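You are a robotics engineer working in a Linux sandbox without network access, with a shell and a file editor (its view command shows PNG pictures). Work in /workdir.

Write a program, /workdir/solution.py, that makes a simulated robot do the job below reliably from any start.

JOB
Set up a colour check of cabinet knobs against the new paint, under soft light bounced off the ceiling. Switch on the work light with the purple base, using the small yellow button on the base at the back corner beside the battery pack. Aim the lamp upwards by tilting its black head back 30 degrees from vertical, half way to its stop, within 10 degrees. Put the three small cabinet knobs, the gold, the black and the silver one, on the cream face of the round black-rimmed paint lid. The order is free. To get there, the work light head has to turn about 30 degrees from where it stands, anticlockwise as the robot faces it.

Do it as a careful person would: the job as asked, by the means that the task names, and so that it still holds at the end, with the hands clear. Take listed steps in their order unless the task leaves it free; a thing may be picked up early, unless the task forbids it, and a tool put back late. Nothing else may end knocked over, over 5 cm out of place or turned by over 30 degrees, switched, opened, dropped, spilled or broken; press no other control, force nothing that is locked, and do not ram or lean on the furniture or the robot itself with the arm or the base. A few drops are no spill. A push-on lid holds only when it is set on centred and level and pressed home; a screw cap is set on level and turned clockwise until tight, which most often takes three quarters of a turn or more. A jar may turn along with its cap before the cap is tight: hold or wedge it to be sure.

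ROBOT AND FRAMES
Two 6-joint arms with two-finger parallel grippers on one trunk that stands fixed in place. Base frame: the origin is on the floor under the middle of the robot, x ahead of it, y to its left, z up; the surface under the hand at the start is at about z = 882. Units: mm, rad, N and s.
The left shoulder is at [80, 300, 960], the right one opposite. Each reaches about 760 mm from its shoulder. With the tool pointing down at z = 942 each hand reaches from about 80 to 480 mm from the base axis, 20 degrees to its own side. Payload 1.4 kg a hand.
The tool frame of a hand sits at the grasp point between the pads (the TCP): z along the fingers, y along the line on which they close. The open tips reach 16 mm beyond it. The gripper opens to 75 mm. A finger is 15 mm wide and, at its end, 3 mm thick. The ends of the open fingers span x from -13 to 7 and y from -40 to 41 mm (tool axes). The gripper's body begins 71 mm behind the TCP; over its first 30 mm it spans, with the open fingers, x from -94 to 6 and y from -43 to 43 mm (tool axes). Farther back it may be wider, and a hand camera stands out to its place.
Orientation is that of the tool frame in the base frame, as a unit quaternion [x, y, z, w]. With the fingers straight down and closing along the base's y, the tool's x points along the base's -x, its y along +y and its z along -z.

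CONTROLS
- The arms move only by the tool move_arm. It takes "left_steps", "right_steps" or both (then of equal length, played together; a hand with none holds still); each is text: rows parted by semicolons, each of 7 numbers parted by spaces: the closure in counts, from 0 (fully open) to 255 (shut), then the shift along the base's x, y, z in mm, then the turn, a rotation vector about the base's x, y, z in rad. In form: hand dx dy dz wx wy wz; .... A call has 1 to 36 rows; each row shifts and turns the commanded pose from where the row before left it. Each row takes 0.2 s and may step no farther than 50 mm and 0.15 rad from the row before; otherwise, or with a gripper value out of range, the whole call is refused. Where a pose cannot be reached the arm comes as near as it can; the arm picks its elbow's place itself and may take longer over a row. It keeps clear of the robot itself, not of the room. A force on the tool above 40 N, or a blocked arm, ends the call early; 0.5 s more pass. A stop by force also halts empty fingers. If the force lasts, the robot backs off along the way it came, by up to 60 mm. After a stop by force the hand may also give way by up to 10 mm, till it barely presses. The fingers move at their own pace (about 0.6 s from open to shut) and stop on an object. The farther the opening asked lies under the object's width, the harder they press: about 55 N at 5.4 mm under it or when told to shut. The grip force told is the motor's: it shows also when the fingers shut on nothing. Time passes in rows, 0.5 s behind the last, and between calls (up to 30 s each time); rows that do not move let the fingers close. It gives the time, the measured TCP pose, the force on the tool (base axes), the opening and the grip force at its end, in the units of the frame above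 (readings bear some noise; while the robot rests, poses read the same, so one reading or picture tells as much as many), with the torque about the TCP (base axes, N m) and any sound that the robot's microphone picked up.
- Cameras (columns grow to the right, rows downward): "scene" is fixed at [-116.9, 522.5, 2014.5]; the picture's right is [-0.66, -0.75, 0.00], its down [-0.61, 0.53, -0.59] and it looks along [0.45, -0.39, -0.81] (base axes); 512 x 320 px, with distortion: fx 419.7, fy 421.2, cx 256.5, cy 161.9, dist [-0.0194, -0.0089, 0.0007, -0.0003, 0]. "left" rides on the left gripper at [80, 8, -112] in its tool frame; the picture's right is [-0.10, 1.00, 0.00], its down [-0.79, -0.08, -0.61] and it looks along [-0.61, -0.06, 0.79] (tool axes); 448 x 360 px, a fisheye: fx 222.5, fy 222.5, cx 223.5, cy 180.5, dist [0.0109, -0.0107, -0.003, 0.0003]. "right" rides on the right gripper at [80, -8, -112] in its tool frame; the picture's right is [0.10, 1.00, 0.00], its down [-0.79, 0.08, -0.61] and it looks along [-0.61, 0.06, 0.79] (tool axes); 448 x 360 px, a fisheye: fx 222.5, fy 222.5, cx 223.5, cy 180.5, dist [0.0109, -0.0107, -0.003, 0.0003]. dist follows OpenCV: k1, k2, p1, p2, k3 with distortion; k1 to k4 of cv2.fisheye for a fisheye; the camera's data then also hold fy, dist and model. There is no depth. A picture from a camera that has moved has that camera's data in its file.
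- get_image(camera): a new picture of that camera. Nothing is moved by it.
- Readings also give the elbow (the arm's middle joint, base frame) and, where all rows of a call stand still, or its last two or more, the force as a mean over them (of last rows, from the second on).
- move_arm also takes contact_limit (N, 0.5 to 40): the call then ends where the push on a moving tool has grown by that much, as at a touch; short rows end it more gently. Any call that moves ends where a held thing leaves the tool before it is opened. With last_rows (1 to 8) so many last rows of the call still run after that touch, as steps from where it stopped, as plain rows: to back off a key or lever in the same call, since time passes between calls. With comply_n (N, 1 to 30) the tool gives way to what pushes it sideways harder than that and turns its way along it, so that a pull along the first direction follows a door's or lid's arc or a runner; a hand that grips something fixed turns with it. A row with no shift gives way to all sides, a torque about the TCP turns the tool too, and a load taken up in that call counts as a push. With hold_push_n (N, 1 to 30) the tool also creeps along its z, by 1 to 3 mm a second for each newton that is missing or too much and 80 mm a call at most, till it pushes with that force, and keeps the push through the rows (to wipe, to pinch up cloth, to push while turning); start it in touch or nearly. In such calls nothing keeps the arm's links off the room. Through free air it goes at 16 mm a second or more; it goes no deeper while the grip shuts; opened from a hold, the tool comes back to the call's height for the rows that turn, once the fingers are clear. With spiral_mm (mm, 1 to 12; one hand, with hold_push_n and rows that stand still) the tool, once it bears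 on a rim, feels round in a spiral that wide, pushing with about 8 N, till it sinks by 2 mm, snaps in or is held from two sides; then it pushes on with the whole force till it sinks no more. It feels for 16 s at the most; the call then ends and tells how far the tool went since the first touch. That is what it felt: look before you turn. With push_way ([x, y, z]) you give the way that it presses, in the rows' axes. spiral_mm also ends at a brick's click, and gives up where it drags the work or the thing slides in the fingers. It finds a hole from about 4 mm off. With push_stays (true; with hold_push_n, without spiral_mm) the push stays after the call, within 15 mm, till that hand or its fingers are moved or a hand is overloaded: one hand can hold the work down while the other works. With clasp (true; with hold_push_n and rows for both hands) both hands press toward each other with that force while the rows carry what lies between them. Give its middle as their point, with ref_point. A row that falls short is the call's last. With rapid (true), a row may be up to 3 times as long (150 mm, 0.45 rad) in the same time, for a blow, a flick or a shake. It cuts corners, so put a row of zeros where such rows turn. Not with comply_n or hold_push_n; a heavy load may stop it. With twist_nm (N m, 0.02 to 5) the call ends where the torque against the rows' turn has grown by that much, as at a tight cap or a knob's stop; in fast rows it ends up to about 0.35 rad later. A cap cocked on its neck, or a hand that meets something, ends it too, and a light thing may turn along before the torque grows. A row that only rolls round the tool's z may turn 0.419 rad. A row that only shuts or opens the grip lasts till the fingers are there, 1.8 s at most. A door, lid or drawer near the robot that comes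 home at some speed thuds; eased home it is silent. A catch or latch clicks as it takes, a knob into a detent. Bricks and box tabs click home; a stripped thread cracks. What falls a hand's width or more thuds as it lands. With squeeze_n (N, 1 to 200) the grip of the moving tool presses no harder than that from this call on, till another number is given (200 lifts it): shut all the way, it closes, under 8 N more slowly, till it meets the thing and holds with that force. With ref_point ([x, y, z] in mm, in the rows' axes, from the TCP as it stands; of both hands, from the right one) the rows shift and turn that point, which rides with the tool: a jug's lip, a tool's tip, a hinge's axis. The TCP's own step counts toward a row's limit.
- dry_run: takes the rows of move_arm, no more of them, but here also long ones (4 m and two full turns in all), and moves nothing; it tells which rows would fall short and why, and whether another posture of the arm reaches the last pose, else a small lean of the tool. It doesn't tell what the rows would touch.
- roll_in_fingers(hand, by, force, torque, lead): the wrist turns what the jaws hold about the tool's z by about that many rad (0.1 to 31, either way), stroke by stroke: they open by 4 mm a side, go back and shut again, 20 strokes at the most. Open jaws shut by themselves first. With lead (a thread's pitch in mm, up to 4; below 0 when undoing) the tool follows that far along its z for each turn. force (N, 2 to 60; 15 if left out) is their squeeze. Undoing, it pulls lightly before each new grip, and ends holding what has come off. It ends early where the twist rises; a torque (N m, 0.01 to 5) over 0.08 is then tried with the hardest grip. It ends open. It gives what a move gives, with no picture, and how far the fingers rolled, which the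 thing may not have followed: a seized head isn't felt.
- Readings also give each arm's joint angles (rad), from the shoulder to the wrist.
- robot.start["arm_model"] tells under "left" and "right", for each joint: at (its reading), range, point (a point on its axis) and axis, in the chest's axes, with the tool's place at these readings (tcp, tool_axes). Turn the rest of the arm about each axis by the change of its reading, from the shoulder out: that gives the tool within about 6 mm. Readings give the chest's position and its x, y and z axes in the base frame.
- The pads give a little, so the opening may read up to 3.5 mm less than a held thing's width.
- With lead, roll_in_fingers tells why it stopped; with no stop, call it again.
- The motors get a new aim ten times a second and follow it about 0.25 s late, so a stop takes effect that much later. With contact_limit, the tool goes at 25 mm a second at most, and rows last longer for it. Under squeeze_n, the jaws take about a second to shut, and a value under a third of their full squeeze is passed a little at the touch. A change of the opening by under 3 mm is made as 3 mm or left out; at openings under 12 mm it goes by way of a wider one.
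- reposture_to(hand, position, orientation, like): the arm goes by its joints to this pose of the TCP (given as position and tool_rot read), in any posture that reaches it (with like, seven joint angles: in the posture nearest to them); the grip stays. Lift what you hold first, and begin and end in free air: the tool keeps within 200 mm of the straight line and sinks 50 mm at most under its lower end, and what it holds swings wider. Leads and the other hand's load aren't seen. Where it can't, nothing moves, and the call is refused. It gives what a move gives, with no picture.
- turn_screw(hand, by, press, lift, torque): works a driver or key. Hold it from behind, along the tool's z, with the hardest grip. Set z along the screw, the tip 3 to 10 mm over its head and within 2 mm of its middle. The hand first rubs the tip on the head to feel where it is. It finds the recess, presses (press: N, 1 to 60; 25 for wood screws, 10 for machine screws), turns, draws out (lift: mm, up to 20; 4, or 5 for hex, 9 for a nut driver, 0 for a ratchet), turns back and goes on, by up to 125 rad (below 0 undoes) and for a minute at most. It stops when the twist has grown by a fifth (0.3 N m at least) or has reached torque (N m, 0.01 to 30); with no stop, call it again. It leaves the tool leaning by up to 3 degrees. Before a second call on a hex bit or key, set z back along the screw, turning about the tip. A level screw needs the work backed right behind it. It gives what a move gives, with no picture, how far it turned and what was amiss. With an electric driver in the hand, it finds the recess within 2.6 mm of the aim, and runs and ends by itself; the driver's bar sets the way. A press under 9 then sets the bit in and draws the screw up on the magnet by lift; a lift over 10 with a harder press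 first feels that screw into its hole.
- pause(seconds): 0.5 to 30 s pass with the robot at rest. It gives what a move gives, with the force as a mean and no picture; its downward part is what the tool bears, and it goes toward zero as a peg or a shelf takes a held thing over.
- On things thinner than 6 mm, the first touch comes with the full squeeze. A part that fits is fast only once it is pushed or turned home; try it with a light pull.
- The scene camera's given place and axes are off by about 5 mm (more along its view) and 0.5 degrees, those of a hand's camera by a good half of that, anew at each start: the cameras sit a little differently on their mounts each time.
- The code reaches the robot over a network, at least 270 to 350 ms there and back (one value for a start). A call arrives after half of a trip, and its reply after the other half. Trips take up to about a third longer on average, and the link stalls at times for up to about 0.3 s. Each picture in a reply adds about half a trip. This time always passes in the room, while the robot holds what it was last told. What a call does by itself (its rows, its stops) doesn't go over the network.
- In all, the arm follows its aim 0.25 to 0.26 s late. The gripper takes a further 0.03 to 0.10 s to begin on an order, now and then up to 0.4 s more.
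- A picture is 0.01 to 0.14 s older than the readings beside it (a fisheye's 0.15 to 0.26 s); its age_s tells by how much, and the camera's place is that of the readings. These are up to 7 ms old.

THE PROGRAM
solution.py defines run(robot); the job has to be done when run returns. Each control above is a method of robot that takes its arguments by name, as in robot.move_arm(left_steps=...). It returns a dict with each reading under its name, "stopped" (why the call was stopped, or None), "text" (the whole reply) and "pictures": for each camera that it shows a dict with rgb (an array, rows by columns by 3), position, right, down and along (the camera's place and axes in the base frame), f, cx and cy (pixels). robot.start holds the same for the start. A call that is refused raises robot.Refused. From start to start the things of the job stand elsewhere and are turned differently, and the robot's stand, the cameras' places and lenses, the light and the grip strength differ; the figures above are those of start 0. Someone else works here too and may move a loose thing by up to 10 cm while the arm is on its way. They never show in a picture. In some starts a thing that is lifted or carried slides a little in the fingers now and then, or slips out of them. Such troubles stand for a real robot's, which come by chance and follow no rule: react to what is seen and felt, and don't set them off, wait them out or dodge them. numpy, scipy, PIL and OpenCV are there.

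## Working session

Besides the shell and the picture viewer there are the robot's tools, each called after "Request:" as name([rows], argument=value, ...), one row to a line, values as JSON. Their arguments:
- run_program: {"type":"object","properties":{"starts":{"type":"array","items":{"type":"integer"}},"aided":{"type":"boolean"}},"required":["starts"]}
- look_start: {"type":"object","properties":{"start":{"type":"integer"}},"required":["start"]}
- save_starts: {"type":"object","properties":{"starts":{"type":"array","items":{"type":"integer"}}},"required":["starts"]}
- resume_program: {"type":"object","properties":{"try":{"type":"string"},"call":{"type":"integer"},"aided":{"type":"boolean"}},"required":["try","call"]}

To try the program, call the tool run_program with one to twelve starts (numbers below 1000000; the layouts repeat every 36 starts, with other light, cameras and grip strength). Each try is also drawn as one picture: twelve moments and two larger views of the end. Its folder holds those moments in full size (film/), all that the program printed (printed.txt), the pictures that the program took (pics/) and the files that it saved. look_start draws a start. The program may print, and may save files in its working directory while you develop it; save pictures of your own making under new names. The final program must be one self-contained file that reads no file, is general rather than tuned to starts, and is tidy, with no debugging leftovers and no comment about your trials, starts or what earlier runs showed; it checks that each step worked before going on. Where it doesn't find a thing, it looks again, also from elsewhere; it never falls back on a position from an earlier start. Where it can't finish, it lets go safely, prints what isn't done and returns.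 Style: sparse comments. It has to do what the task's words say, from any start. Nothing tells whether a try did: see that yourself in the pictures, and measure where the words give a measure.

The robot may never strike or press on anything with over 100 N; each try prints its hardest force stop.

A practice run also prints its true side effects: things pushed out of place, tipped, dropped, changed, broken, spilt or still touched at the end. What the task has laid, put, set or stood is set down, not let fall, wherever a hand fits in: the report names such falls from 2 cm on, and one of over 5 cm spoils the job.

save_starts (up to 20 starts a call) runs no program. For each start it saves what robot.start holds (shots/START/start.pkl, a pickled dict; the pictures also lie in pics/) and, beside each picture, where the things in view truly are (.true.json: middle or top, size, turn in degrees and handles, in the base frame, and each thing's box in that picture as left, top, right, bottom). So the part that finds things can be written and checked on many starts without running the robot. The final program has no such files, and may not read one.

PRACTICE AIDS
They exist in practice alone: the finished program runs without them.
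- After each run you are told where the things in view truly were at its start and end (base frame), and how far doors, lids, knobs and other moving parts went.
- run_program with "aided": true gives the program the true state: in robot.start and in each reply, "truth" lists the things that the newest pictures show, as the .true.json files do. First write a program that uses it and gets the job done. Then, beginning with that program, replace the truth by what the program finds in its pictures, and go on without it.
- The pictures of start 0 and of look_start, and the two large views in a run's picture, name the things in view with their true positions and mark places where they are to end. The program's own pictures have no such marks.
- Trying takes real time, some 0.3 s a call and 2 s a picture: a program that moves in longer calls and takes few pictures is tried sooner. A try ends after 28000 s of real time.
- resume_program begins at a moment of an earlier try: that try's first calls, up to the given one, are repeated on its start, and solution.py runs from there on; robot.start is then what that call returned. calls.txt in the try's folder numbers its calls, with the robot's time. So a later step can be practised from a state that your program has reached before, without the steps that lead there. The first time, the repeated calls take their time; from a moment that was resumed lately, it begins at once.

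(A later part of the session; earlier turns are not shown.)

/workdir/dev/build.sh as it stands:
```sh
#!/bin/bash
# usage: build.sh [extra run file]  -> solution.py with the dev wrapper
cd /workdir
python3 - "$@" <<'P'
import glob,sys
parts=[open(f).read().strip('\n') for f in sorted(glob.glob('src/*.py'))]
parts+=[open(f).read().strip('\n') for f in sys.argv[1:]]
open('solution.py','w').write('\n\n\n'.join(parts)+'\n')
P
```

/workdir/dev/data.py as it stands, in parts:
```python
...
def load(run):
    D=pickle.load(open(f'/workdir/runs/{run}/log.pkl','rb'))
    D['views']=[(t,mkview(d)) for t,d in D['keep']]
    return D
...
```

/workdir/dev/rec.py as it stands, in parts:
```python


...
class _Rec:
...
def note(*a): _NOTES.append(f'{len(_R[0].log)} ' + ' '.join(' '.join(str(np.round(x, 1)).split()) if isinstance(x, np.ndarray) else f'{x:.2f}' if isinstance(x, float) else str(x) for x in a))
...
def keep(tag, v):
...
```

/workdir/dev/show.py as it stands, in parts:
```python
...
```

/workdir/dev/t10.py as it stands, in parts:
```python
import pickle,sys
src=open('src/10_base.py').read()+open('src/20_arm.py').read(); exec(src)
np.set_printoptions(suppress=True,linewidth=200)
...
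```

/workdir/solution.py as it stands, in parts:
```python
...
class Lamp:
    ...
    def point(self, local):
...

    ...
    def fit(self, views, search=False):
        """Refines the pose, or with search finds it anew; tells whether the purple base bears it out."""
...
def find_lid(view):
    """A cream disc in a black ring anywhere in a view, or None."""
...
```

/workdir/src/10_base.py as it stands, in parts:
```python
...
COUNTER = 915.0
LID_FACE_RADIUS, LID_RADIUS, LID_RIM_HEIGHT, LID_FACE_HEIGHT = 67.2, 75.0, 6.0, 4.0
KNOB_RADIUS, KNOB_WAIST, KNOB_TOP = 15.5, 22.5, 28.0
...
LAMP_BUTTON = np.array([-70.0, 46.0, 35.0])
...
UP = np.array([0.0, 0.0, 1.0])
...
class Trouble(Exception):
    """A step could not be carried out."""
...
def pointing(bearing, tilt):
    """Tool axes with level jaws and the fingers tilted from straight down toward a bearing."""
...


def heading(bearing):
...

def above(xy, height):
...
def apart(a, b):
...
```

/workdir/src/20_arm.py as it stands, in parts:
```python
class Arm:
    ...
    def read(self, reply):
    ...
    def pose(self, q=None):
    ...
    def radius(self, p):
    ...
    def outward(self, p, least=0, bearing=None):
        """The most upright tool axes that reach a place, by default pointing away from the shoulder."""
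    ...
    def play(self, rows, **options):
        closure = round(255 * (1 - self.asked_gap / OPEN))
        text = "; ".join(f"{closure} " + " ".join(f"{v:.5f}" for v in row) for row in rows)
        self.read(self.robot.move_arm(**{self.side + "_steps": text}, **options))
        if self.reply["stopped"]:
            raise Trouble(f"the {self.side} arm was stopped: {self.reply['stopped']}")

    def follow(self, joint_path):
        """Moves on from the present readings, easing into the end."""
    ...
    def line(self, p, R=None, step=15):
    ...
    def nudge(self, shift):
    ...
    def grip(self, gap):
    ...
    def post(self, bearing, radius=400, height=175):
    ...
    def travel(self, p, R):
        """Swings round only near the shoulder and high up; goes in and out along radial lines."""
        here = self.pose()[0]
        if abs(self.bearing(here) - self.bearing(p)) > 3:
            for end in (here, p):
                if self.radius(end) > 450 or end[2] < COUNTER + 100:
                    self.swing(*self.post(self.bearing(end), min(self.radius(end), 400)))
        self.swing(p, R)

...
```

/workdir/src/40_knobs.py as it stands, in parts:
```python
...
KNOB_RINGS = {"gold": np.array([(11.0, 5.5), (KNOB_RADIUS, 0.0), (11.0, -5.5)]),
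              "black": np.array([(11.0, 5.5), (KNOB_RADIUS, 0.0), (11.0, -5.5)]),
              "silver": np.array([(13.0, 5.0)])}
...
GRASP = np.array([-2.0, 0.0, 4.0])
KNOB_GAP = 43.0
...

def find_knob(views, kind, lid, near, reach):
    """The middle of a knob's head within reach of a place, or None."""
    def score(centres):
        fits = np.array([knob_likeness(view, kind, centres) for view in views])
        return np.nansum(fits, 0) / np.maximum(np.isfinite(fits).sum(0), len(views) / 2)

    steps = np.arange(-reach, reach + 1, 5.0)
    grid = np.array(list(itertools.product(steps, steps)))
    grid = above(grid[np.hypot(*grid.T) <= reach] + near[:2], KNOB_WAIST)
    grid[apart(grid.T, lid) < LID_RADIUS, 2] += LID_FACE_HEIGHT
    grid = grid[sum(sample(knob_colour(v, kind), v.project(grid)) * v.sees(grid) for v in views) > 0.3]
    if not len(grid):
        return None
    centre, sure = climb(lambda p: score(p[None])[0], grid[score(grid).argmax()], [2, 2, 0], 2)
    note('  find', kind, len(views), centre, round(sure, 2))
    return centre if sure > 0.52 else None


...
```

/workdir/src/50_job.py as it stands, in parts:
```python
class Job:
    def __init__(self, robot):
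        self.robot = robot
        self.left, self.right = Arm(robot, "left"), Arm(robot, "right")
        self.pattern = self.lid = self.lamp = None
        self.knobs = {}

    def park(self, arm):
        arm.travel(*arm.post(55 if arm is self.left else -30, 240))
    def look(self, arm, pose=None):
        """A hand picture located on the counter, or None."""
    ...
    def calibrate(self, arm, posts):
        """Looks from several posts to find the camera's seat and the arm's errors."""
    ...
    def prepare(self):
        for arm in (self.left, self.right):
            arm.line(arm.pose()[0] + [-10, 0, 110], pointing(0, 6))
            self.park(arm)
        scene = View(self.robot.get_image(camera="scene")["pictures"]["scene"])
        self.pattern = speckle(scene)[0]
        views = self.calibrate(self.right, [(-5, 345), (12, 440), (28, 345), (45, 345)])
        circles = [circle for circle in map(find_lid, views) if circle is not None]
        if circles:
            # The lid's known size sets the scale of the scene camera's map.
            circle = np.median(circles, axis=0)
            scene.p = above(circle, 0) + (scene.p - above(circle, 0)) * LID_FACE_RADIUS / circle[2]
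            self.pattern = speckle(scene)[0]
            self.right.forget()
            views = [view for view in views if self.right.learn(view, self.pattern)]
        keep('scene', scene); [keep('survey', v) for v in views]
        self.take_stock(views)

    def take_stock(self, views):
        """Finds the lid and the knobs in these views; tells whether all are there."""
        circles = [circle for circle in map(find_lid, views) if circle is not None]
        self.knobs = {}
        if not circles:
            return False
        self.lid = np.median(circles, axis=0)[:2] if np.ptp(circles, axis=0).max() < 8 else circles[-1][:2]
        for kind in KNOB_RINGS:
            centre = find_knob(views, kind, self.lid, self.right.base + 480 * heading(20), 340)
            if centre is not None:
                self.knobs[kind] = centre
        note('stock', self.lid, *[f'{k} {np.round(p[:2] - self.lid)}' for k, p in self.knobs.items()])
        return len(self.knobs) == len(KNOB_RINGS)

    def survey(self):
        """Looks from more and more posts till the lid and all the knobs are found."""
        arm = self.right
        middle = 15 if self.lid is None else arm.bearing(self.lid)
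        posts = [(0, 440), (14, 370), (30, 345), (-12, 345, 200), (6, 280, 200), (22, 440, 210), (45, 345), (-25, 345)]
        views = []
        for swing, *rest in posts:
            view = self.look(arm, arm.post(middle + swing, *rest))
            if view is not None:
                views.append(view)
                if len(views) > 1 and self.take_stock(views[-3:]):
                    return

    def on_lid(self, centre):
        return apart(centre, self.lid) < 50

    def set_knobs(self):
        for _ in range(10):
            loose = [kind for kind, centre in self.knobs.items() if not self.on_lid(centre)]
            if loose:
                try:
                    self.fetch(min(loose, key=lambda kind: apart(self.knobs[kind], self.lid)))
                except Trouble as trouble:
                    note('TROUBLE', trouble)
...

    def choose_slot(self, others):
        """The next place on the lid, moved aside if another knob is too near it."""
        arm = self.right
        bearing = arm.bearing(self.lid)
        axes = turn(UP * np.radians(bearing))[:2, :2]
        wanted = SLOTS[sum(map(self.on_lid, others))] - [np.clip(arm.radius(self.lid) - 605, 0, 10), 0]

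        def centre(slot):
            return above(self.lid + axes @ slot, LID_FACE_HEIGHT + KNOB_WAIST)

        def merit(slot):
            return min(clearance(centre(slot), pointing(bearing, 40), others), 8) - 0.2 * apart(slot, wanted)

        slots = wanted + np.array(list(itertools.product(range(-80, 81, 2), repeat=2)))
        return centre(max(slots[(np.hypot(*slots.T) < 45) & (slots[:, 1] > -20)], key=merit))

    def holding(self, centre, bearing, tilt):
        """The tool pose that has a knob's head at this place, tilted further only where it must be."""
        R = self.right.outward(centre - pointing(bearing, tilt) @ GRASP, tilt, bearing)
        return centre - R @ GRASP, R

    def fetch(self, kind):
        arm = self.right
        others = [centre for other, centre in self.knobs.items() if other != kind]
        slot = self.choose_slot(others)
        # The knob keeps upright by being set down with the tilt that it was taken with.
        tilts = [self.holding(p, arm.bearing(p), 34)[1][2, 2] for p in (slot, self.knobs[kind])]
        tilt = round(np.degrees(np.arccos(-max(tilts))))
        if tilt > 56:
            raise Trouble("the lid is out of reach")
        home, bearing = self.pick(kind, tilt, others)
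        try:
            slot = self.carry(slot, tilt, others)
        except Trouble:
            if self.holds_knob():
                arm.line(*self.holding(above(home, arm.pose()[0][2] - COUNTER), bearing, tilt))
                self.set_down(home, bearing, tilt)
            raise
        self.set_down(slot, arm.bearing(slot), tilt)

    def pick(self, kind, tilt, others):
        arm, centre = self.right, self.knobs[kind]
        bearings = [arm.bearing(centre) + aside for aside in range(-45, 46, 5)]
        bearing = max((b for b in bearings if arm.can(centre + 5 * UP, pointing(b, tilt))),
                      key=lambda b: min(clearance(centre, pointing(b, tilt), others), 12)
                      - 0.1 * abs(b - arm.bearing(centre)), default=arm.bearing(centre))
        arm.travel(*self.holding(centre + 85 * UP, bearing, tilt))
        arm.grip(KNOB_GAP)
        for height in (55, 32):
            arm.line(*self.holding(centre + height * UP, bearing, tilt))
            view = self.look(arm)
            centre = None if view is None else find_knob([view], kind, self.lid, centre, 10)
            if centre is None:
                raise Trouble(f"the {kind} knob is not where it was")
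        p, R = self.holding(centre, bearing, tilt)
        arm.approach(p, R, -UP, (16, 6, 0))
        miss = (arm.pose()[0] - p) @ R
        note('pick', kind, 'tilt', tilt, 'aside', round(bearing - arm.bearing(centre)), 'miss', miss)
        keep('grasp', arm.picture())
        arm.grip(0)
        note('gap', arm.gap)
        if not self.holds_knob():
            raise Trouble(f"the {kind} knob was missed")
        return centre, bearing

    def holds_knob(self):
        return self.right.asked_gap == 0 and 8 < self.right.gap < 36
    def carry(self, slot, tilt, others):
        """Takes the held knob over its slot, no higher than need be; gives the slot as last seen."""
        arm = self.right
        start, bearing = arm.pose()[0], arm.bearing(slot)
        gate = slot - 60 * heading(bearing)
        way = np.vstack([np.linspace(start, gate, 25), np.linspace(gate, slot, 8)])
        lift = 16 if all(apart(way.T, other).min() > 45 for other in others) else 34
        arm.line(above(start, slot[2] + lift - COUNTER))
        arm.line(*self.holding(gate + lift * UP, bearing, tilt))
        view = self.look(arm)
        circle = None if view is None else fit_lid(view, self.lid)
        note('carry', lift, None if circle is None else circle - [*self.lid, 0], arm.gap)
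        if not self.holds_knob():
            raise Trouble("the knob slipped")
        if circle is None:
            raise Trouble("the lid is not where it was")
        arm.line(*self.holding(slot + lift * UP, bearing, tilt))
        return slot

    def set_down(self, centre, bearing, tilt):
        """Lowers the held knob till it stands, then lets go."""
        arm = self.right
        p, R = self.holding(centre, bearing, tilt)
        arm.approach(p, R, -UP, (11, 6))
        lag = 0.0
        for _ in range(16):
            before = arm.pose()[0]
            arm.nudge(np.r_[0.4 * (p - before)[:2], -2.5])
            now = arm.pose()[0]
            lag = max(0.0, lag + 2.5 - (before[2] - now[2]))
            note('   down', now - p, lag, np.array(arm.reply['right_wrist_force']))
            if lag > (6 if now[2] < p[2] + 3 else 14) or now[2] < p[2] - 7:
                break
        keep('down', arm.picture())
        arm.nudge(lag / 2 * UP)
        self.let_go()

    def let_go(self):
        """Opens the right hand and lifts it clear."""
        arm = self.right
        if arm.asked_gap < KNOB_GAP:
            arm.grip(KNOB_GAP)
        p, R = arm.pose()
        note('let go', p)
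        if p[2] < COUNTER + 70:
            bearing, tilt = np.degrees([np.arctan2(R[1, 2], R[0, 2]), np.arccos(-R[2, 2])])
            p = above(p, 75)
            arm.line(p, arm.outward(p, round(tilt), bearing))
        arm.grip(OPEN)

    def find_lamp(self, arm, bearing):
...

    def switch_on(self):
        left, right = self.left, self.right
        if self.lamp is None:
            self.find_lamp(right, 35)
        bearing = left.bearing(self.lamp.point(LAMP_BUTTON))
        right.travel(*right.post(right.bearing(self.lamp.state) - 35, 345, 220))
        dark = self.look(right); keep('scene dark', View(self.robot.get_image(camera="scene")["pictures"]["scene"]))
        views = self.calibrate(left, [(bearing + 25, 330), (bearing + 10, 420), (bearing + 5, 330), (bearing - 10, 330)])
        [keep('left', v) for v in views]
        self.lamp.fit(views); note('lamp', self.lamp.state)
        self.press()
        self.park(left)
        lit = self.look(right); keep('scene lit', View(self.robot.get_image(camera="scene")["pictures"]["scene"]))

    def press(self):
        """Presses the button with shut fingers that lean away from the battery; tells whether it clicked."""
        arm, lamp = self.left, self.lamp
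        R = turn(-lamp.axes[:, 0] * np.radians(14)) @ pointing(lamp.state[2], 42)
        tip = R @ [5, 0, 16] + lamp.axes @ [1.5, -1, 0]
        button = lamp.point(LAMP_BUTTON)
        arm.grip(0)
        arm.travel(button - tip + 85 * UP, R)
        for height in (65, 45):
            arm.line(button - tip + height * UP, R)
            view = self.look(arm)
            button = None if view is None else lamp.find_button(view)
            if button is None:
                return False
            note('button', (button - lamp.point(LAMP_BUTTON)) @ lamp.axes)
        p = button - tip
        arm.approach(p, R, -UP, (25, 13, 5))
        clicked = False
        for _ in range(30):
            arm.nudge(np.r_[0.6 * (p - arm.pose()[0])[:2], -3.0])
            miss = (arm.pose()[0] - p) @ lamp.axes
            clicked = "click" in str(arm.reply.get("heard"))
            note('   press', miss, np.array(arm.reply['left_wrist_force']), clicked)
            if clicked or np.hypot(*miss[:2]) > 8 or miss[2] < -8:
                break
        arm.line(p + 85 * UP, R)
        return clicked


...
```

View /workdir/start0/pics/000_scene.png

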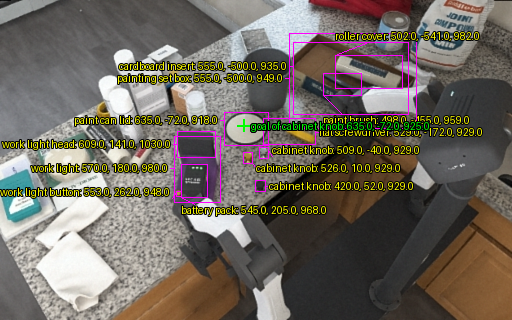

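```bash
cd /workdir/dev; python3 - <<'P'
from data import *
D=load('009_start0')
print([(i,t,v.call) for i,(t,v) in enumerate(D['views'])])
P
python3 show.py 009_start0 3 1.2 2 7 8 9 10 11 20 22 23
```

```text
[(0, 'scene', 19), (1, 'survey', 19), (2, 'survey', 19), (3, 'survey', 19), (4, 'survey', 19), (5, 'pick', 25), (6, 'pick', 28), (7, 'grasp', 33), (8, 'carry', 38), (9, 'down', 49), (10, 'survey', 56), (11, 'survey', 59), (12, 'pick', 64), (13, 'pick', 67), (14, 'grasp', 72), (15, 'carry', 77), (16, 'down', 88), (17, 'survey', 96), (18, 'survey', 99), (19, 'pick', 105), (20, 'pick', 108), (21, 'grasp', 113), (22, 'carry', 118), (23, 'down', 126), (24, 'survey', 133), (25, 'survey', 136), (26, 'survey', 139), (27, 'survey', 142), (28, 'survey', 145), (29, 'survey', 148), (30, 'survey', 151), (31, 'survey', 154), (32, 'survey', 157), (33, 'survey', 160), (34, 'survey', 163), (35, 'survey', 166), (36, 'survey', 169), (37, 'survey', 172), (38, 'survey', 175), (39, 'survey', 178), (40, 'find_lamp', 181), (41, 'find_lamp', 184), (42, 'aim_head', 188), (43, 'aim_head', 191), (44, 'aim_head', 204), (45, 'aim_head', 207), (46, 'switch_on', 211), (47, 'scene dark', 212), (48, 'left', 224), (49, 'left', 224), (50, 'left', 224), (51, 'left', 224), (52, 'press', 230), (53, 'press', 233), (54, 'switch_on', 245), (55, 'scene lit', 246)]
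```

View /workdir/view/a.png

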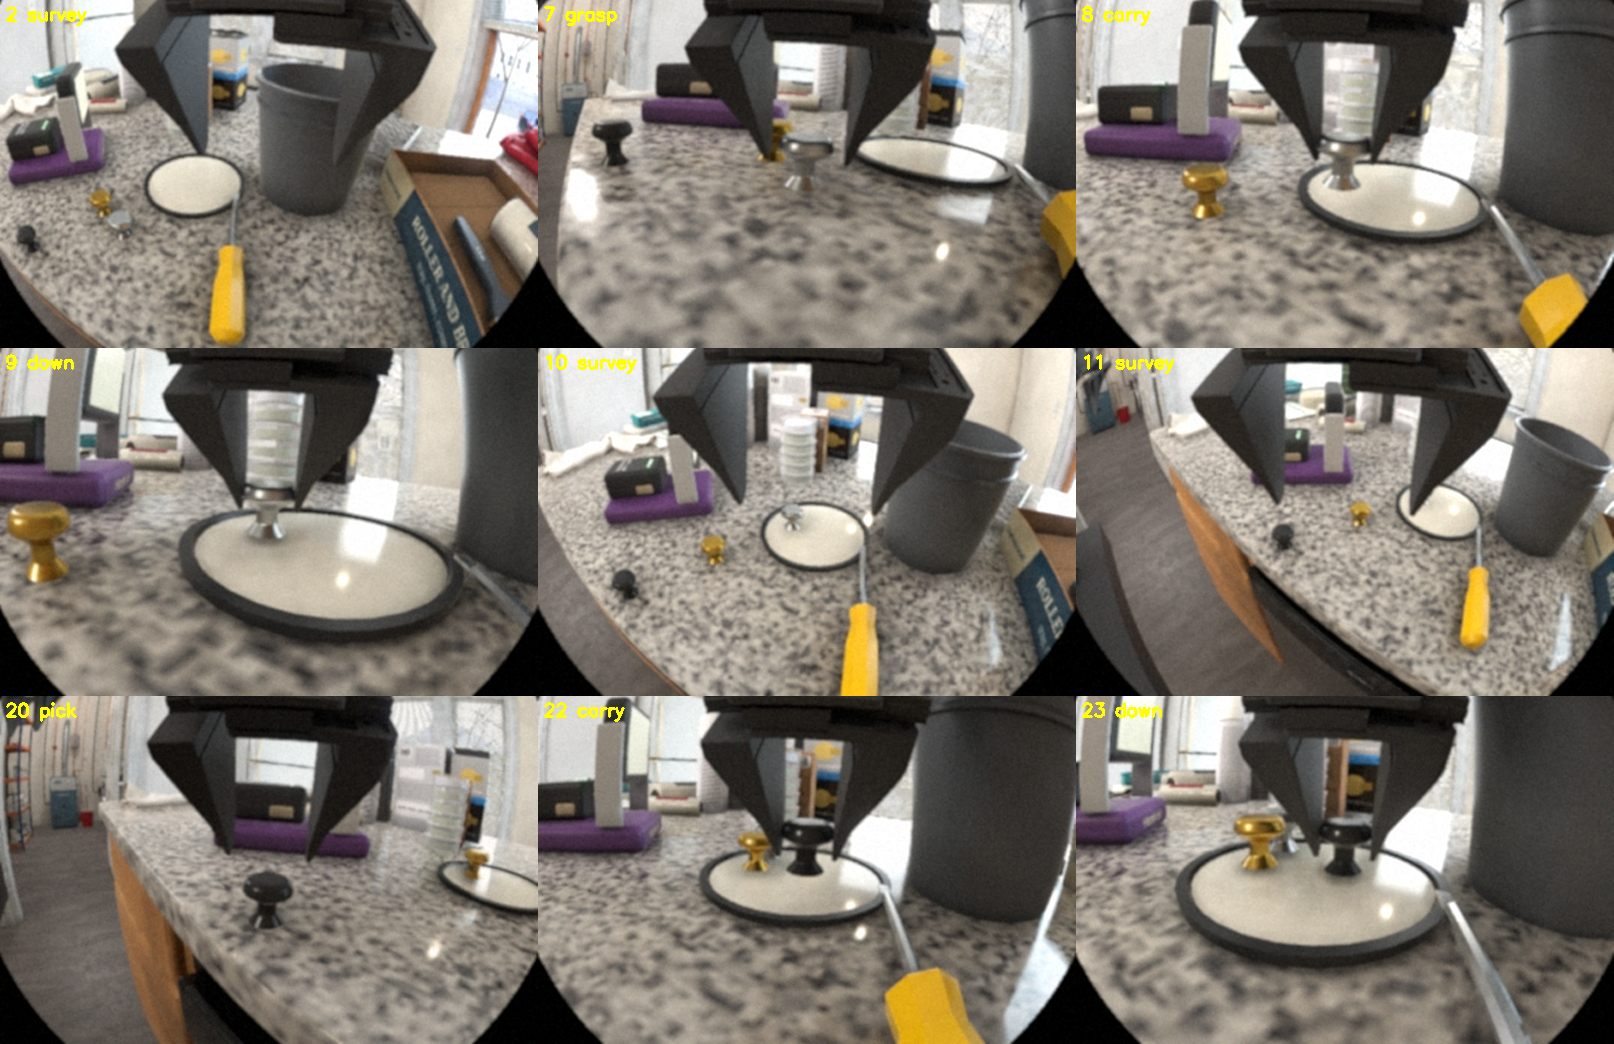

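```bash
cd /workdir; python3 - <<'P'
import re
def sub(path, old, new, count=1):
    s=open(path).read()
    assert old in s, (path, old)
    open(path,'w').write(s.replace(old,new,count))
sub('src/10_base.py','67.2, 75.0, 6.0, 4.0','67.2, 75.0, 6.0, 7.0')
sub('src/20_arm.py','''        self.read(self.robot.move_arm(**{self.side + "_steps": text}, **options))
''','''        try:
            self.read(self.robot.move_arm(**{self.side + "_steps": text}, **options))
        except self.robot.Refused as refusal:
            raise Trouble(f"a move of the {self.side} arm was refused: {refusal}")
''')
sub('src/20_arm.py','self.bearing(p)) > 3:','self.bearing(p)) > 4:')
sub('src/40_knobs.py','def find_knob(views, kind, lid, near, reach):','def find_knob(views, kind, lid, near, reach, least=0.52):')
sub('src/40_knobs.py','sure > 0.52','sure > least')
s=open('src/50_job.py').read()
a=s.index('        keep(\'scene\', scene)'); b=s.index('    def choose_slot')
s=s[:a]+'''        keep('scene', scene); [keep('survey', v) for v in views]
        circles = [circle for circle in map(find_lid, views) if circle is not None]
        if circles:
            self.lid = np.median(circles, axis=0)[:2]
            self.search(views)

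    def wide_views(self):
        """Looks from one post after another, giving the last few views each time."""
        arm, views = self.right, []
        middle = 15 if self.lid is None else arm.bearing(self.lid)
        for swing, *rest in ((14, 400), (32, 345), (-6, 370), (6, 280, 200), (22, 440, 210), (48, 345), (-22, 345)):
            view = self.look(arm, arm.post(middle + swing, *rest))
            if view is not None:
                views.append(view)
                yield views[-4:]

    def view_lid(self):
        """Finds the lid anew and gives a view of it from close above."""
        arm = self.right
        for _ in range(4):
            circle = None
            if self.lid is not None:
                view = self.look(arm, arm.post(arm.bearing(self.lid), min(arm.radius(self.lid) - 45, 600), 105))
                circle = None if view is None else find_lid(view)
                if circle is not None and apart(circle, self.lid) < 20:
                    self.lid = circle[:2]
                    return view
            if circle is None:
                circle = next((c for c in (find_lid(views[-1]) for views in self.wide_views()) if c is not None), None)
            self.lid = None if circle is None else circle[:2]
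        raise Trouble("the paint lid was not found")

    def search(self, views):
        """Looks all over the counter for the knobs that are not yet found."""
        for kind in self.missing():
            self.mark(kind, find_knob(views, kind, self.lid, self.right.base + 480 * heading(20), 340))

    def missing(self):
        return [kind for kind in KNOB_RINGS if kind not in self.knobs]

    def mark(self, kind, centre):
        if centre is not None:
            self.knobs[kind] = centre

    def survey(self):
        """Finds the lid and the knobs anew: first where they should be, then anywhere."""
        loose = {kind: centre for kind, centre in self.knobs.items() if not self.on_lid(centre)}
        self.knobs = {}
        close = self.view_lid()
        for kind in KNOB_RINGS:
            if kind not in loose:
                self.mark(kind, find_knob([close], kind, self.lid, self.lid, 60, 0.3))
        posts = self.wide_views()
        while self.missing() and (views := next(posts, None)):
            for kind in self.missing():
                if kind in loose:
                    self.mark(kind, find_knob(views, kind, self.lid, loose[kind], 10))
            if len(views) >= 3:
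                self.search(views)
        note('stock', self.lid, *[f'{k} {np.round(p[:2] - self.lid)}' for k, p in self.knobs.items()])

    def on_lid(self, centre):
        return apart(centre, self.lid) < 52

    def set_knobs(self):
        if self.missing():
            self.survey()
        for _ in range(10):
            loose = [kind for kind, centre in self.knobs.items() if not self.on_lid(centre)]
            if not loose:
                break
            kind = min(loose, key=lambda kind: apart(self.knobs[kind], self.lid))
            try:
                self.fetch(kind)
            except Trouble as trouble:
                note('TROUBLE', trouble)
                self.let_go()
            self.survey()
        left = [kind for kind in KNOB_RINGS if kind not in self.knobs or not self.on_lid(self.knobs[kind])]
        if left:
            raise Trouble("not seen on the lid: " + ", ".join(left))

'''+s[b:]
s=s.replace('''        R = self.right.outward(centre - pointing(bearing, tilt) @ GRASP, tilt, bearing)
        return centre - R @ GRASP, R''','''        R = self.right.outward(centre - pointing(bearing, tilt) @ self.grasp, tilt, bearing)
        return centre - R @ self.grasp, R''')
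s=s.replace('''        self.knobs = {}

    def park''','''        self.knobs, self.grasp = {}, GRASP

    def park''')
s=s.replace('''        arm = self.right
        others = [centre for other''','''        arm, self.grasp = self.right, GRASP
        others = [centre for other''')
s=s.replace('''        try:
            slot = self.carry(slot, tilt, others)
        except Trouble:
            if self.holds_knob():
''','''        del self.knobs[kind]
        try:
            self.carry(slot, tilt, others)
        except Trouble:
            if self.holds_knob():
                self.knobs[kind] = home
''')
s=s.replace('''            raise Trouble(f"the {kind} knob was missed")
''','''            raise Trouble(f"the {kind} knob was missed")
        p, R = arm.pose()
        self.grasp = (centre - p) @ R * [1, 0, 1]
''')
s=s.replace('''no higher than need be; gives the slot as last seen."""''','''no higher than need be."""''')
s=s.replace('''        if circle is None:
            raise Trouble("the lid is not where it was")
        arm.line(*self.holding(slot + lift * UP, bearing, tilt))
        return slot
''','''        if circle is None or apart(circle, self.lid) > 6:
            raise Trouble("the lid is not where it was")
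        arm.line(*self.holding(slot + lift * UP, bearing, tilt))
''')
s=s.replace('np.r_[0.4 * (p - before)[:2], -2.5]','np.r_[0.4 * (lag < 2) * (p - before)[:2], -2.5]')
s=s.replace('(6 if now[2] < p[2] + 3 else 14)','(5 if now[2] < p[2] + 3 else 12)')
s=s.replace('arm.nudge(lag / 2 * UP)','arm.nudge(lag * UP)')
s=s.replace('''        if arm.asked_gap < KNOB_GAP:
            arm.grip(KNOB_GAP)
''','''        if self.holds_knob():
            arm.grip(KNOB_GAP)
''')
a=s.index('    def switch_on'); b=s.index('    def press(')
s=s[:a]+'''    def switch_on(self):
        left, right = self.left, self.right
        if self.lamp is None:
            self.find_lamp(right, 35)
        bearing = right.bearing(self.lamp.state) - 28
        p = right.post(bearing, 460, 210)[0]
        dark = self.look(right, (p, right.outward(p, bearing=bearing + 30)))
        bearing = left.bearing(self.lamp.point(LAMP_BUTTON))
        views = self.calibrate(left, [(bearing + 25, 330), (bearing + 10, 420), (bearing + 5, 330), (bearing - 10, 330)])
        [keep('left', v) for v in views]
        self.lamp.fit(views); note('lamp', self.lamp.state)
        self.press()
        self.park(left)
        lit = self.look(right)

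'''+s[b:]
open('src/50_job.py','w').write(s)
P
dev/build.sh dev/rec.py; python3 -c "import ast;ast.parse(open('/workdir/solution.py').read())"; python3 --version
```

```text
Python 3.13.15
```

Request:
run_program(starts=[0,1,2,3,4,6], aided=true)

```text
start 0: the program ran to its end; ended at 403 s after 200 calls; force stops 0; side effects: none; picture: runs/010_start0/film.png
truly, at the start (base frame, mm): work light button middle [553.0, 262.0, 948.0], slid to -0.0 (shut 0.0, open 3.0); work light head middle [609.0, 141.0, 1030.0], turned to 0.0 degrees (shut 0.0, open 60.0); cabinet knob middle [526.0, 10.0, 929.0], turned -99.0 degrees; paint can lid middle [635.0, -72.0, 918.0], turned -90.0 degrees; cabinet knob middle [420.0, 52.0, 929.0], turned 132.0 degrees; cabinet knob middle [509.0, -40.0, 929.0], turned 22.0 degrees; dishwasher rinse button middle [388.0, -275.0, 755.0], slid to -0.0 (shut 0.0, open 3.0); dishwasher start button middle [388.0, -335.0, 755.0], slid to -0.0 (shut 0.0, open 3.0); dishwasher cancel button middle [388.0, -395.0, 755.0], slid to -0.0 (shut 0.0, open 3.0); flat screwdriver middle [529.0, -172.0, 929.0], turned 18.0 degrees; paint brush middle [498.0, -455.0, 959.0], turned -170.0 degrees; battery pack middle [545.0, 205.0, 968.0], turned 45.0 degrees; work light middle [570.0, 180.0, 980.0], turned 45.0 degrees; painting set box middle [555.0, -500.0, 949.0], turned -169.0 degrees; cardboard insert middle [555.0, -500.0, 935.0], turned -169.0 degrees; roller cover middle [502.0, -541.0, 982.0], turned -162.0 degrees
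truly, at the end (base frame, mm): work light button middle [553.0, 262.0, 948.0], slid to -0.0 (shut 0.0, open 3.0); work light head middle [609.0, 141.0, 1030.0], turned to 29.2 degrees (shut 0.0, open 60.0); cabinet knob middle [645.0, -83.0, 936.0], turned -113.0 degrees; paint can lid middle [635.0, -72.0, 918.0], turned -90.0 degrees; cabinet knob middle [601.0, -76.0, 936.0], turned 109.0 degrees; cabinet knob middle [626.0, -42.0, 936.0], turned 6.0 degrees; paint brush middle [498.0, -455.0, 959.0], turned -170.0 degrees; roller cover middle [502.0, -541.0, 982.0], turned -162.0 degrees; cardboard insert middle [555.0, -500.0, 935.0], turned -169.0 degrees; painting set box middle [555.0, -500.0, 949.0], turned -169.0 degrees; plaster flake middle [287.0, -702.0, 916.0], turned -40.0 degrees; flat screwdriver middle [529.0, -172.0, 929.0], turned 18.0 degrees; dishwasher cancel button middle [388.0, -395.0, 755.0], slid to -0.0 (shut 0.0, open 3.0); dishwasher start button middle [388.0, -335.0, 755.0], slid to -0.0 (shut 0.0, open 3.0); crumpled shrink wrap middle [410.0, -716.0, 929.0], its own corners [[324.0, -655.0, 921.0], [352.0, -790.0, 923.0], [479.0, -769.0, 917.0], [462.0, -651.0, 915.0]], 47% lying open; dishwasher rinse button middle [388.0, -275.0, 755.0], slid to -0.0 (shut 0.0, open 3.0)
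truly, parts that move: work light button slides from 0 (shut) to 3 (open) mm: -0 at the start, -0 to 0.9 on the way, -0 at the end; work light head turns from 0 (shut) to 60 (open) degrees: 0 at the start, 0 to 29.2 on the way, 29.2 at the end; dishwasher rinse button slides from 0 (shut) to 3 (open) mm: -0 at the start, -0 to -0 on the way, -0 at the end; dishwasher start button slides from 0 (shut) to 3 (open) mm: -0 at the start, -0 to -0 on the way, -0 at the end; dishwasher cancel button slides from 0 (shut) to 3 (open) mm: -0 at the start, -0 to -0 on the way, -0 at the end; peninsula top drawer slides from 0 (shut) to 400 (open) mm: 0 at the start, 0 to 0 on the way, 0 at the end

start 1: the program ran to its end; ended at 408 s after 198 calls; force stops 0; side effects: none; picture: runs/010_start1/film.png
truly, at the start (base frame, mm): work light button middle [553.0, 212.0, 948.0], slid to -0.0 (shut 0.0, open 3.0); work light head middle [609.0, 91.0, 1030.0], turned to 0.0 degrees (shut 0.0, open 60.0); cabinet knob middle [463.0, -18.0, 929.0], turned -77.0 degrees; paint can lid middle [649.0, -70.0, 918.0], turned 179.0 degrees; cabinet knob middle [405.0, 94.0, 929.0], turned 123.0 degrees; cabinet knob middle [446.0, -128.0, 929.0], turned 111.0 degrees; dishwasher rinse button middle [388.0, -325.0, 755.0], slid to -0.0 (shut 0.0, open 3.0); dishwasher start button middle [388.0, -385.0, 755.0], slid to -0.0 (shut 0.0, open 3.0); flat screwdriver middle [529.0, -222.0, 929.0], turned 18.0 degrees; dishwasher cancel button middle [388.0, -445.0, 755.0], slid to -0.0 (shut 0.0, open 3.0); paint brush middle [498.0, -505.0, 959.0], turned -170.0 degrees; battery pack middle [545.0, 155.0, 968.0], turned 45.0 degrees; work light middle [570.0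, 130.0, 980.0], turned 45.0 degrees; peninsula top drawer middle [605.0, 376.0, 774.0], slid to 0.0 (shut 0.0, open 400.0); terry rag middle [540.0, 564.0, 927.0], its own corners [[456.0, 601.0, 922.0], [426.0, 558.0, 925.0], [596.0, 560.0, 933.0], [644.0, 613.0, 919.0]], 35% lying open; painting set box middle [555.0, -550.0, 949.0], turned -169.0 degrees
truly, at the end (base frame, mm): work light button middle [553.0, 212.0, 948.0], slid to -0.0 (shut 0.0, open 3.0); work light head middle [609.0, 91.0, 1030.0], turned to 28.7 degrees (shut 0.0, open 60.0); cabinet knob middle [630.0, -42.0, 936.0], turned -86.0 degrees; paint can lid middle [649.0, -70.0, 918.0], turned 179.0 degrees; cabinet knob middle [608.0, -91.0, 936.0], turned 96.0 degrees; cabinet knob middle [648.0, -87.0, 936.0], turned 108.0 degrees; paint brush middle [498.0, -505.0, 959.0], turned -170.0 degrees; roller cover middle [502.0, -591.0, 982.0], turned -162.0 degrees; flat screwdriver middle [529.0, -222.0, 929.0], turned 18.0 degrees; cardboard insert middle [555.0, -550.0, 935.0], turned -169.0 degrees; painting set box middle [555.0, -550.0, 949.0], turned -169.0 degrees; dishwasher rinse button middle [388.0, -325.0, 755.0], slid to -0.0 (shut 0.0, open 3.0); plaster flake middle [287.0, -752.0, 916.0], turned -40.0 degrees; crumpled shrink wrap middle [410.0, -766.0, 929.0], its own corners [[324.0, -705.0, 921.0], [352.0, -840.0, 923.0], [479.0, -819.0, 917.0], [462.0, -701.0, 915.0]], 47% lying open; terry rag middle [540.0, 564.0, 927.0], its own corners [[456.0, 601.0, 922.0], [426.0, 558.0, 925.0], [596.0, 560.0, 933.0], [644.0, 613.0, 919.0]], 35% lying open
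truly, parts that move: work light button slides from 0 (shut) to 3 (open) mm: -0 at the start, -0 to 2 on the way, -0 at the end; work light head turns from 0 (shut) to 60 (open) degrees: 0 at the start, 0 to 28.7 on the way, 28.7 at the end; dishwasher rinse button slides from 0 (shut) to 3 (open) mm: -0 at the start, -0 to -0 on the way, -0 at the end; dishwasher start button slides from 0 (shut) to 3 (open) mm: -0 at the start, -0 to -0 on the way, -0 at the end; dishwasher cancel button slides from 0 (shut) to 3 (open) mm: -0 at the start, -0 to -0 on the way, -0 at the end; peninsula top drawer slides from 0 (shut) to 400 (open) mm: 0 at the start, 0 to 0 on the way, 0 at the end

start 2: the program ran to its end; ended at 523 s after 251 calls; force stops 0; side effects: none; picture: runs/010_start2/film.png
truly, at the start (base frame, mm): work light button middle [553.0, 212.0, 948.0], slid to -0.0 (shut 0.0, open 3.0); work light head middle [609.0, 91.0, 1030.0], turned to 0.0 degrees (shut 0.0, open 60.0); cabinet knob middle [477.0, -69.0, 929.0], turned -10.0 degrees; paint can lid middle [635.0, -122.0, 918.0], turned -90.0 degrees; cabinet knob middle [433.0, -16.0, 929.0], turned 76.0 degrees; cabinet knob middle [419.0, -132.0, 929.0], turned -97.0 degrees; dishwasher rinse button middle [388.0, -325.0, 755.0], slid to -0.0 (shut 0.0, open 3.0); dishwasher start button middle [388.0, -385.0, 755.0], slid to -0.0 (shut 0.0, open 3.0); flat screwdriver middle [529.0, -222.0, 929.0], turned 18.0 degrees; dishwasher cancel button middle [388.0, -445.0, 755.0], slid to -0.0 (shut 0.0, open 3.0); paint brush middle [498.0, -505.0, 959.0], turned -170.0 degrees; battery pack middle [545.0, 155.0, 968.0], turned 45.0 degrees; work light middle [570.0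, 130.0, 980.0], turned 45.0 degrees; peninsula top drawer middle [605.0, 376.0, 774.0], slid to 0.0 (shut 0.0, open 400.0); terry rag middle [540.0, 564.0, 927.0], its own corners [[456.0, 601.0, 922.0], [426.0, 558.0, 925.0], [596.0, 560.0, 933.0], [644.0, 613.0, 919.0]], 35% lying open; painting set box middle [555.0, -550.0, 949.0], turned -169.0 degrees
truly, at the end (base frame, mm): work light button middle [553.0, 212.0, 948.0], slid to -0.0 (shut 0.0, open 3.0); work light head middle [609.0, 91.0, 1030.0], turned to 30.0 degrees (shut 0.0, open 60.0); cabinet knob middle [631.0, -94.0, 936.0], turned -10.0 degrees; paint can lid middle [635.0, -122.0, 918.0], turned -90.0 degrees; cabinet knob middle [596.0, -125.0, 936.0], turned 56.0 degrees; cabinet knob middle [640.0, -140.0, 936.0], turned -108.0 degrees; paint brush middle [498.0, -505.0, 959.0], turned -170.0 degrees; roller cover middle [502.0, -591.0, 982.0], turned -162.0 degrees; flat screwdriver middle [529.0, -222.0, 929.0], turned 18.0 degrees; cardboard insert middle [555.0, -550.0, 935.0], turned -169.0 degrees; painting set box middle [555.0, -550.0, 949.0], turned -169.0 degrees; dishwasher cancel button middle [388.0, -445.0, 755.0], slid to -0.0 (shut 0.0, open 3.0); dishwasher start button middle [388.0, -385.0, 755.0], slid to -0.0 (shut 0.0, open 3.0); plaster flake middle [287.0, -752.0, 916.0], turned -40.0 degrees; dishwasher rinse button middle [388.0, -325.0, 755.0], slid to -0.0 (shut 0.0, open 3.0); terry rag middle [540.0, 564.0, 927.0], its own corners [[456.0, 601.0, 922.0], [426.0, 558.0, 925.0], [596.0, 560.0, 933.0], [644.0, 613.0, 919.0]], 35% lying open
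truly, parts that move: work light button slides from 0 (shut) to 3 (open) mm: -0 at the start, -0 to 1.8 on the way, -0 at the end; work light head turns from 0 (shut) to 60 (open) degrees: 0 at the start, 0 to 30 on the way, 30 at the end; dishwasher rinse button slides from 0 (shut) to 3 (open) mm: -0 at the start, -0 to -0 on the way, -0 at the end; dishwasher start button slides from 0 (shut) to 3 (open) mm: -0 at the start, -0 to -0 on the way, -0 at the end; dishwasher cancel button slides from 0 (shut) to 3 (open) mm: -0 at the start, -0 to -0 on the way, -0 at the end; peninsula top drawer slides from 0 (shut) to 400 (open) mm: 0 at the start, 0 to 0 on the way, 0 at the end
Not done: the paint lid was not found

start 3: the program ran to its end; ended at 512 s after 249 calls; force stops 0; side effects: none; picture: runs/010_start3/film.png
truly, at the start (base frame, mm): work light button middle [553.0, 162.0, 948.0], slid to -0.0 (shut 0.0, open 3.0); work light head middle [609.0, 41.0, 1030.0], turned to 0.0 degrees (shut 0.0, open 60.0); cabinet knob middle [514.0, -126.0, 929.0], turned 43.0 degrees; paint can lid middle [635.0, -172.0, 918.0], turned -90.0 degrees; cabinet knob middle [423.0, -69.0, 929.0], turned -172.0 degrees; cabinet knob middle [517.0, -183.0, 929.0], turned -153.0 degrees; dishwasher rinse button middle [388.0, -375.0, 755.0], slid to -0.0 (shut 0.0, open 3.0); flat screwdriver middle [529.0, -272.0, 929.0], turned 18.0 degrees; dishwasher start button middle [388.0, -435.0, 755.0], slid to -0.0 (shut 0.0, open 3.0); dishwasher cancel button middle [388.0, -495.0, 755.0], slid to -0.0 (shut 0.0, open 3.0); terry rag middle [540.0, 514.0, 927.0], its own corners [[456.0, 551.0, 922.0], [426.0, 508.0, 925.0], [596.0, 510.0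, 933.0], [644.0, 563.0, 919.0]], 35% lying open; peninsula top drawer middle [605.0, 326.0, 774.0], slid to 0.0 (shut 0.0, open 400.0); battery pack middle [545.0, 105.0, 968.0], turned 45.0 degrees; paint brush middle [498.0, -555.0, 959.0], turned -170.0 degrees; work light middle [570.0, 80.0, 980.0], turned 45.0 degrees; painting set box middle [555.0, -600.0, 949.0], turned -169.0 degrees
truly, at the end (base frame, mm): work light button middle [553.0, 162.0, 948.0], slid to -0.0 (shut 0.0, open 3.0); work light head middle [609.0, 41.0, 1030.0], turned to 28.1 degrees (shut 0.0, open 60.0); cabinet knob middle [643.0, -186.0, 936.0], turned 34.0 degrees; paint can lid middle [635.0, -172.0, 918.0], turned -90.0 degrees; cabinet knob middle [604.0, -172.0, 936.0], turned 168.0 degrees; cabinet knob middle [633.0, -137.0, 936.0], turned -152.0 degrees; flat screwdriver middle [529.0, -272.0, 929.0], turned 18.0 degrees; paint brush middle [498.0, -555.0, 959.0], turned -170.0 degrees; roller cover middle [502.0, -641.0, 982.0], turned -162.0 degrees; dishwasher rinse button middle [388.0, -375.0, 755.0], slid to -0.0 (shut 0.0, open 3.0); cardboard insert middle [555.0, -600.0, 935.0], turned -169.0 degrees; painting set box middle [555.0, -600.0, 949.0], turned -169.0 degrees; terry rag middle [540.0, 514.0, 927.0], its own corners [[456.0, 551.0, 922.0], [426.0, 508.0, 925.0], [596.0, 510.0, 933.0], [644.0, 563.0, 919.0]], 35% lying open; plaster flake middle [287.0, -802.0, 916.0], turned -40.0 degrees; paint pail middle [695.0, -325.0, 998.0], turned -90.0 degrees
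truly, parts that move: work light button slides from 0 (shut) to 3 (open) mm: -0 at the start, -0 to 1.4 on the way, -0 at the end; work light head turns from 0 (shut) to 60 (open) degrees: 0 at the start, 0 to 28.1 on the way, 28.1 at the end; dishwasher rinse button slides from 0 (shut) to 3 (open) mm: -0 at the start, -0 to -0 on the way, -0 at the end; dishwasher start button slides from 0 (shut) to 3 (open) mm: -0 at the start, -0 to -0 on the way, -0 at the end; dishwasher cancel button slides from 0 (shut) to 3 (open) mm: -0 at the start, -0 to -0 on the way, -0 at the end; peninsula top drawer slides from 0 (shut) to 400 (open) mm: 0 at the start, 0 to 0 on the way, 0 at the end
Not done: the paint lid was not found

start 4: the program ran to its end; ended at 457 s after 218 calls; force stops 0; side effects: none; picture: runs/010_start4/film.png
truly, at the start (base frame, mm): work light button middle [553.0, 212.0, 948.0], slid to -0.0 (shut 0.0, open 3.0); work light head middle [609.0, 91.0, 1030.0], turned to 0.0 degrees (shut 0.0, open 60.0); cabinet knob middle [528.0, -96.0, 929.0], turned -16.0 degrees; paint can lid middle [635.0, -122.0, 918.0], turned -90.0 degrees; cabinet knob middle [422.0, -58.0, 929.0], turned 78.0 degrees; cabinet knob middle [453.0, -116.0, 929.0], turned 63.0 degrees; dishwasher rinse button middle [388.0, -325.0, 755.0], slid to -0.0 (shut 0.0, open 3.0); dishwasher start button middle [388.0, -385.0, 755.0], slid to -0.0 (shut 0.0, open 3.0); flat screwdriver middle [529.0, -222.0, 929.0], turned 18.0 degrees; dishwasher cancel button middle [388.0, -445.0, 755.0], slid to -0.0 (shut 0.0, open 3.0); paint brush middle [498.0, -505.0, 959.0], turned -170.0 degrees; battery pack middle [545.0, 155.0, 968.0], turned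 45.0 degrees; work light middle [570.0, 130.0, 980.0], turned 45.0 degrees; peninsula top drawer middle [605.0, 376.0, 774.0], slid to 0.0 (shut 0.0, open 400.0); terry rag middle [540.0, 564.0, 927.0], its own corners [[456.0, 601.0, 922.0], [426.0, 558.0, 925.0], [596.0, 560.0, 933.0], [644.0, 613.0, 919.0]], 35% lying open; painting set box middle [555.0, -550.0, 949.0], turned -169.0 degrees
truly, at the end (base frame, mm): work light button middle [553.0, 212.0, 948.0], slid to -0.0 (shut 0.0, open 3.0); work light head middle [609.0, 91.0, 1030.0], turned to 29.0 degrees (shut 0.0, open 60.0); cabinet knob middle [636.0, -88.0, 936.0], turned -20.0 degrees; paint can lid middle [635.0, -122.0, 918.0], turned -90.0 degrees; cabinet knob middle [645.0, -136.0, 936.0], turned 60.0 degrees; cabinet knob middle [676.0, -132.0, 936.0], turned 50.0 degrees; battery pack middle [546.0, 155.0, 968.0], turned 45.0 degrees; work light middle [570.0, 130.0, 980.0], turned 45.0 degrees; paint brush middle [498.0, -505.0, 959.0], turned -170.0 degrees; roller cover middle [502.0, -591.0, 982.0], turned -162.0 degrees; flat screwdriver middle [529.0, -222.0, 929.0], turned 18.0 degrees; cardboard insert middle [555.0, -550.0, 935.0], turned -169.0 degrees; painting set box middle [555.0, -550.0, 949.0], turned -169.0 degrees; mini roller cover middle [768.0, 205.0, 933.0], turned -64.0 degrees; dishwasher start button middle [388.0, -385.0, 755.0], slid to -0.0 (shut 0.0, open 3.0); dishwasher rinse button middle [388.0, -325.0, 755.0], slid to -0.0 (shut 0.0, open 3.0)
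truly, parts that move: work light button slides from 0 (shut) to 3 (open) mm: -0 at the start, -0 to -0 on the way, -0 at the end; work light head turns from 0 (shut) to 60 (open) degrees: 0 at the start, 0 to 29 on the way, 29 at the end; dishwasher rinse button slides from 0 (shut) to 3 (open) mm: -0 at the start, -0 to -0 on the way, -0 at the end; dishwasher start button slides from 0 (shut) to 3 (open) mm: -0 at the start, -0 to -0 on the way, -0 at the end; dishwasher cancel button slides from 0 (shut) to 3 (open) mm: -0 at the start, -0 to -0 on the way, -0 at the end; peninsula top drawer slides from 0 (shut) to 400 (open) mm: 0 at the start, 0 to 0 on the way, 0 at the end
Not done: not seen on the lid: silver
Not done: the left arm cannot reach [ 552.  222. 1050.]

start 6: the program ran to its end; ended at 548 s after 266 calls; force stops 0; side effects: none; picture: runs/010_start6/film.png
truly, at the start (base frame, mm): work light button middle [553.0, 162.0, 948.0], slid to -0.0 (shut 0.0, open 3.0); work light head middle [609.0, 41.0, 1030.0], turned to 0.0 degrees (shut 0.0, open 60.0); cabinet knob middle [488.0, -126.0, 929.0], turned 97.0 degrees; paint can lid middle [635.0, -172.0, 918.0], turned -90.0 degrees; cabinet knob middle [410.0, -104.0, 929.0], turned 33.0 degrees; cabinet knob middle [421.0, -169.0, 929.0], turned -160.0 degrees; dishwasher rinse button middle [388.0, -375.0, 755.0], slid to -0.0 (shut 0.0, open 3.0); flat screwdriver middle [529.0, -272.0, 929.0], turned 18.0 degrees; dishwasher start button middle [388.0, -435.0, 755.0], slid to -0.0 (shut 0.0, open 3.0); dishwasher cancel button middle [388.0, -495.0, 755.0], slid to -0.0 (shut 0.0, open 3.0); terry rag middle [540.0, 514.0, 927.0], its own corners [[456.0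, 551.0, 922.0], [426.0, 508.0, 925.0], [596.0, 510.0, 933.0], [644.0, 563.0, 919.0]], 35% lying open; peninsula top drawer middle [605.0, 326.0, 774.0], slid to 0.0 (shut 0.0, open 400.0); battery pack middle [545.0, 105.0, 968.0], turned 45.0 degrees; paint brush middle [498.0, -555.0, 959.0], turned -170.0 degrees; work light middle [570.0, 80.0, 980.0], turned 45.0 degrees; painting set box middle [555.0, -600.0, 949.0], turned -169.0 degrees
truly, at the end (base frame, mm): work light button middle [553.0, 162.0, 948.0], slid to -0.0 (shut 0.0, open 3.0); work light head middle [609.0, 41.0, 1030.0], turned to 29.7 degrees (shut 0.0, open 60.0); cabinet knob middle [635.0, -139.0, 936.0], turned 91.0 degrees; paint can lid middle [635.0, -172.0, 918.0], turned -90.0 degrees; cabinet knob middle [600.0, -172.0, 936.0], turned 18.0 degrees; cabinet knob middle [640.0, -189.0, 936.0], turned -168.0 degrees; paint brush middle [498.0, -555.0, 959.0], turned -170.0 degrees; flat screwdriver middle [529.0, -272.0, 929.0], turned 18.0 degrees; roller cover middle [502.0, -641.0, 982.0], turned -162.0 degrees; dishwasher rinse button middle [388.0, -375.0, 755.0], slid to -0.0 (shut 0.0, open 3.0); cardboard insert middle [555.0, -600.0, 935.0], turned -169.0 degrees; painting set box middle [555.0, -600.0, 949.0], turned -169.0 degrees; plaster flake middle [287.0, -802.0, 916.0], turned -40.0 degrees
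truly, parts that move: work light button slides from 0 (shut) to 3 (open) mm: -0 at the start, -0 to 1.1 on the way, -0 at the end; work light head turns from 0 (shut) to 60 (open) degrees: 0 at the start, 0 to 29.7 on the way, 29.7 at the end; dishwasher rinse button slides from 0 (shut) to 3 (open) mm: -0 at the start, -0 to -0 on the way, -0 at the end; dishwasher start button slides from 0 (shut) to 3 (open) mm: -0 at the start, -0 to -0 on the way, -0 at the end; dishwasher cancel button slides from 0 (shut) to 3 (open) mm: -0 at the start, -0 to -0 on the way, -0 at the end; peninsula top drawer slides from 0 (shut) to 400 (open) mm: 0 at the start, 0 to 0 on the way, 0 at the end
Not done: the paint lid was not found
```

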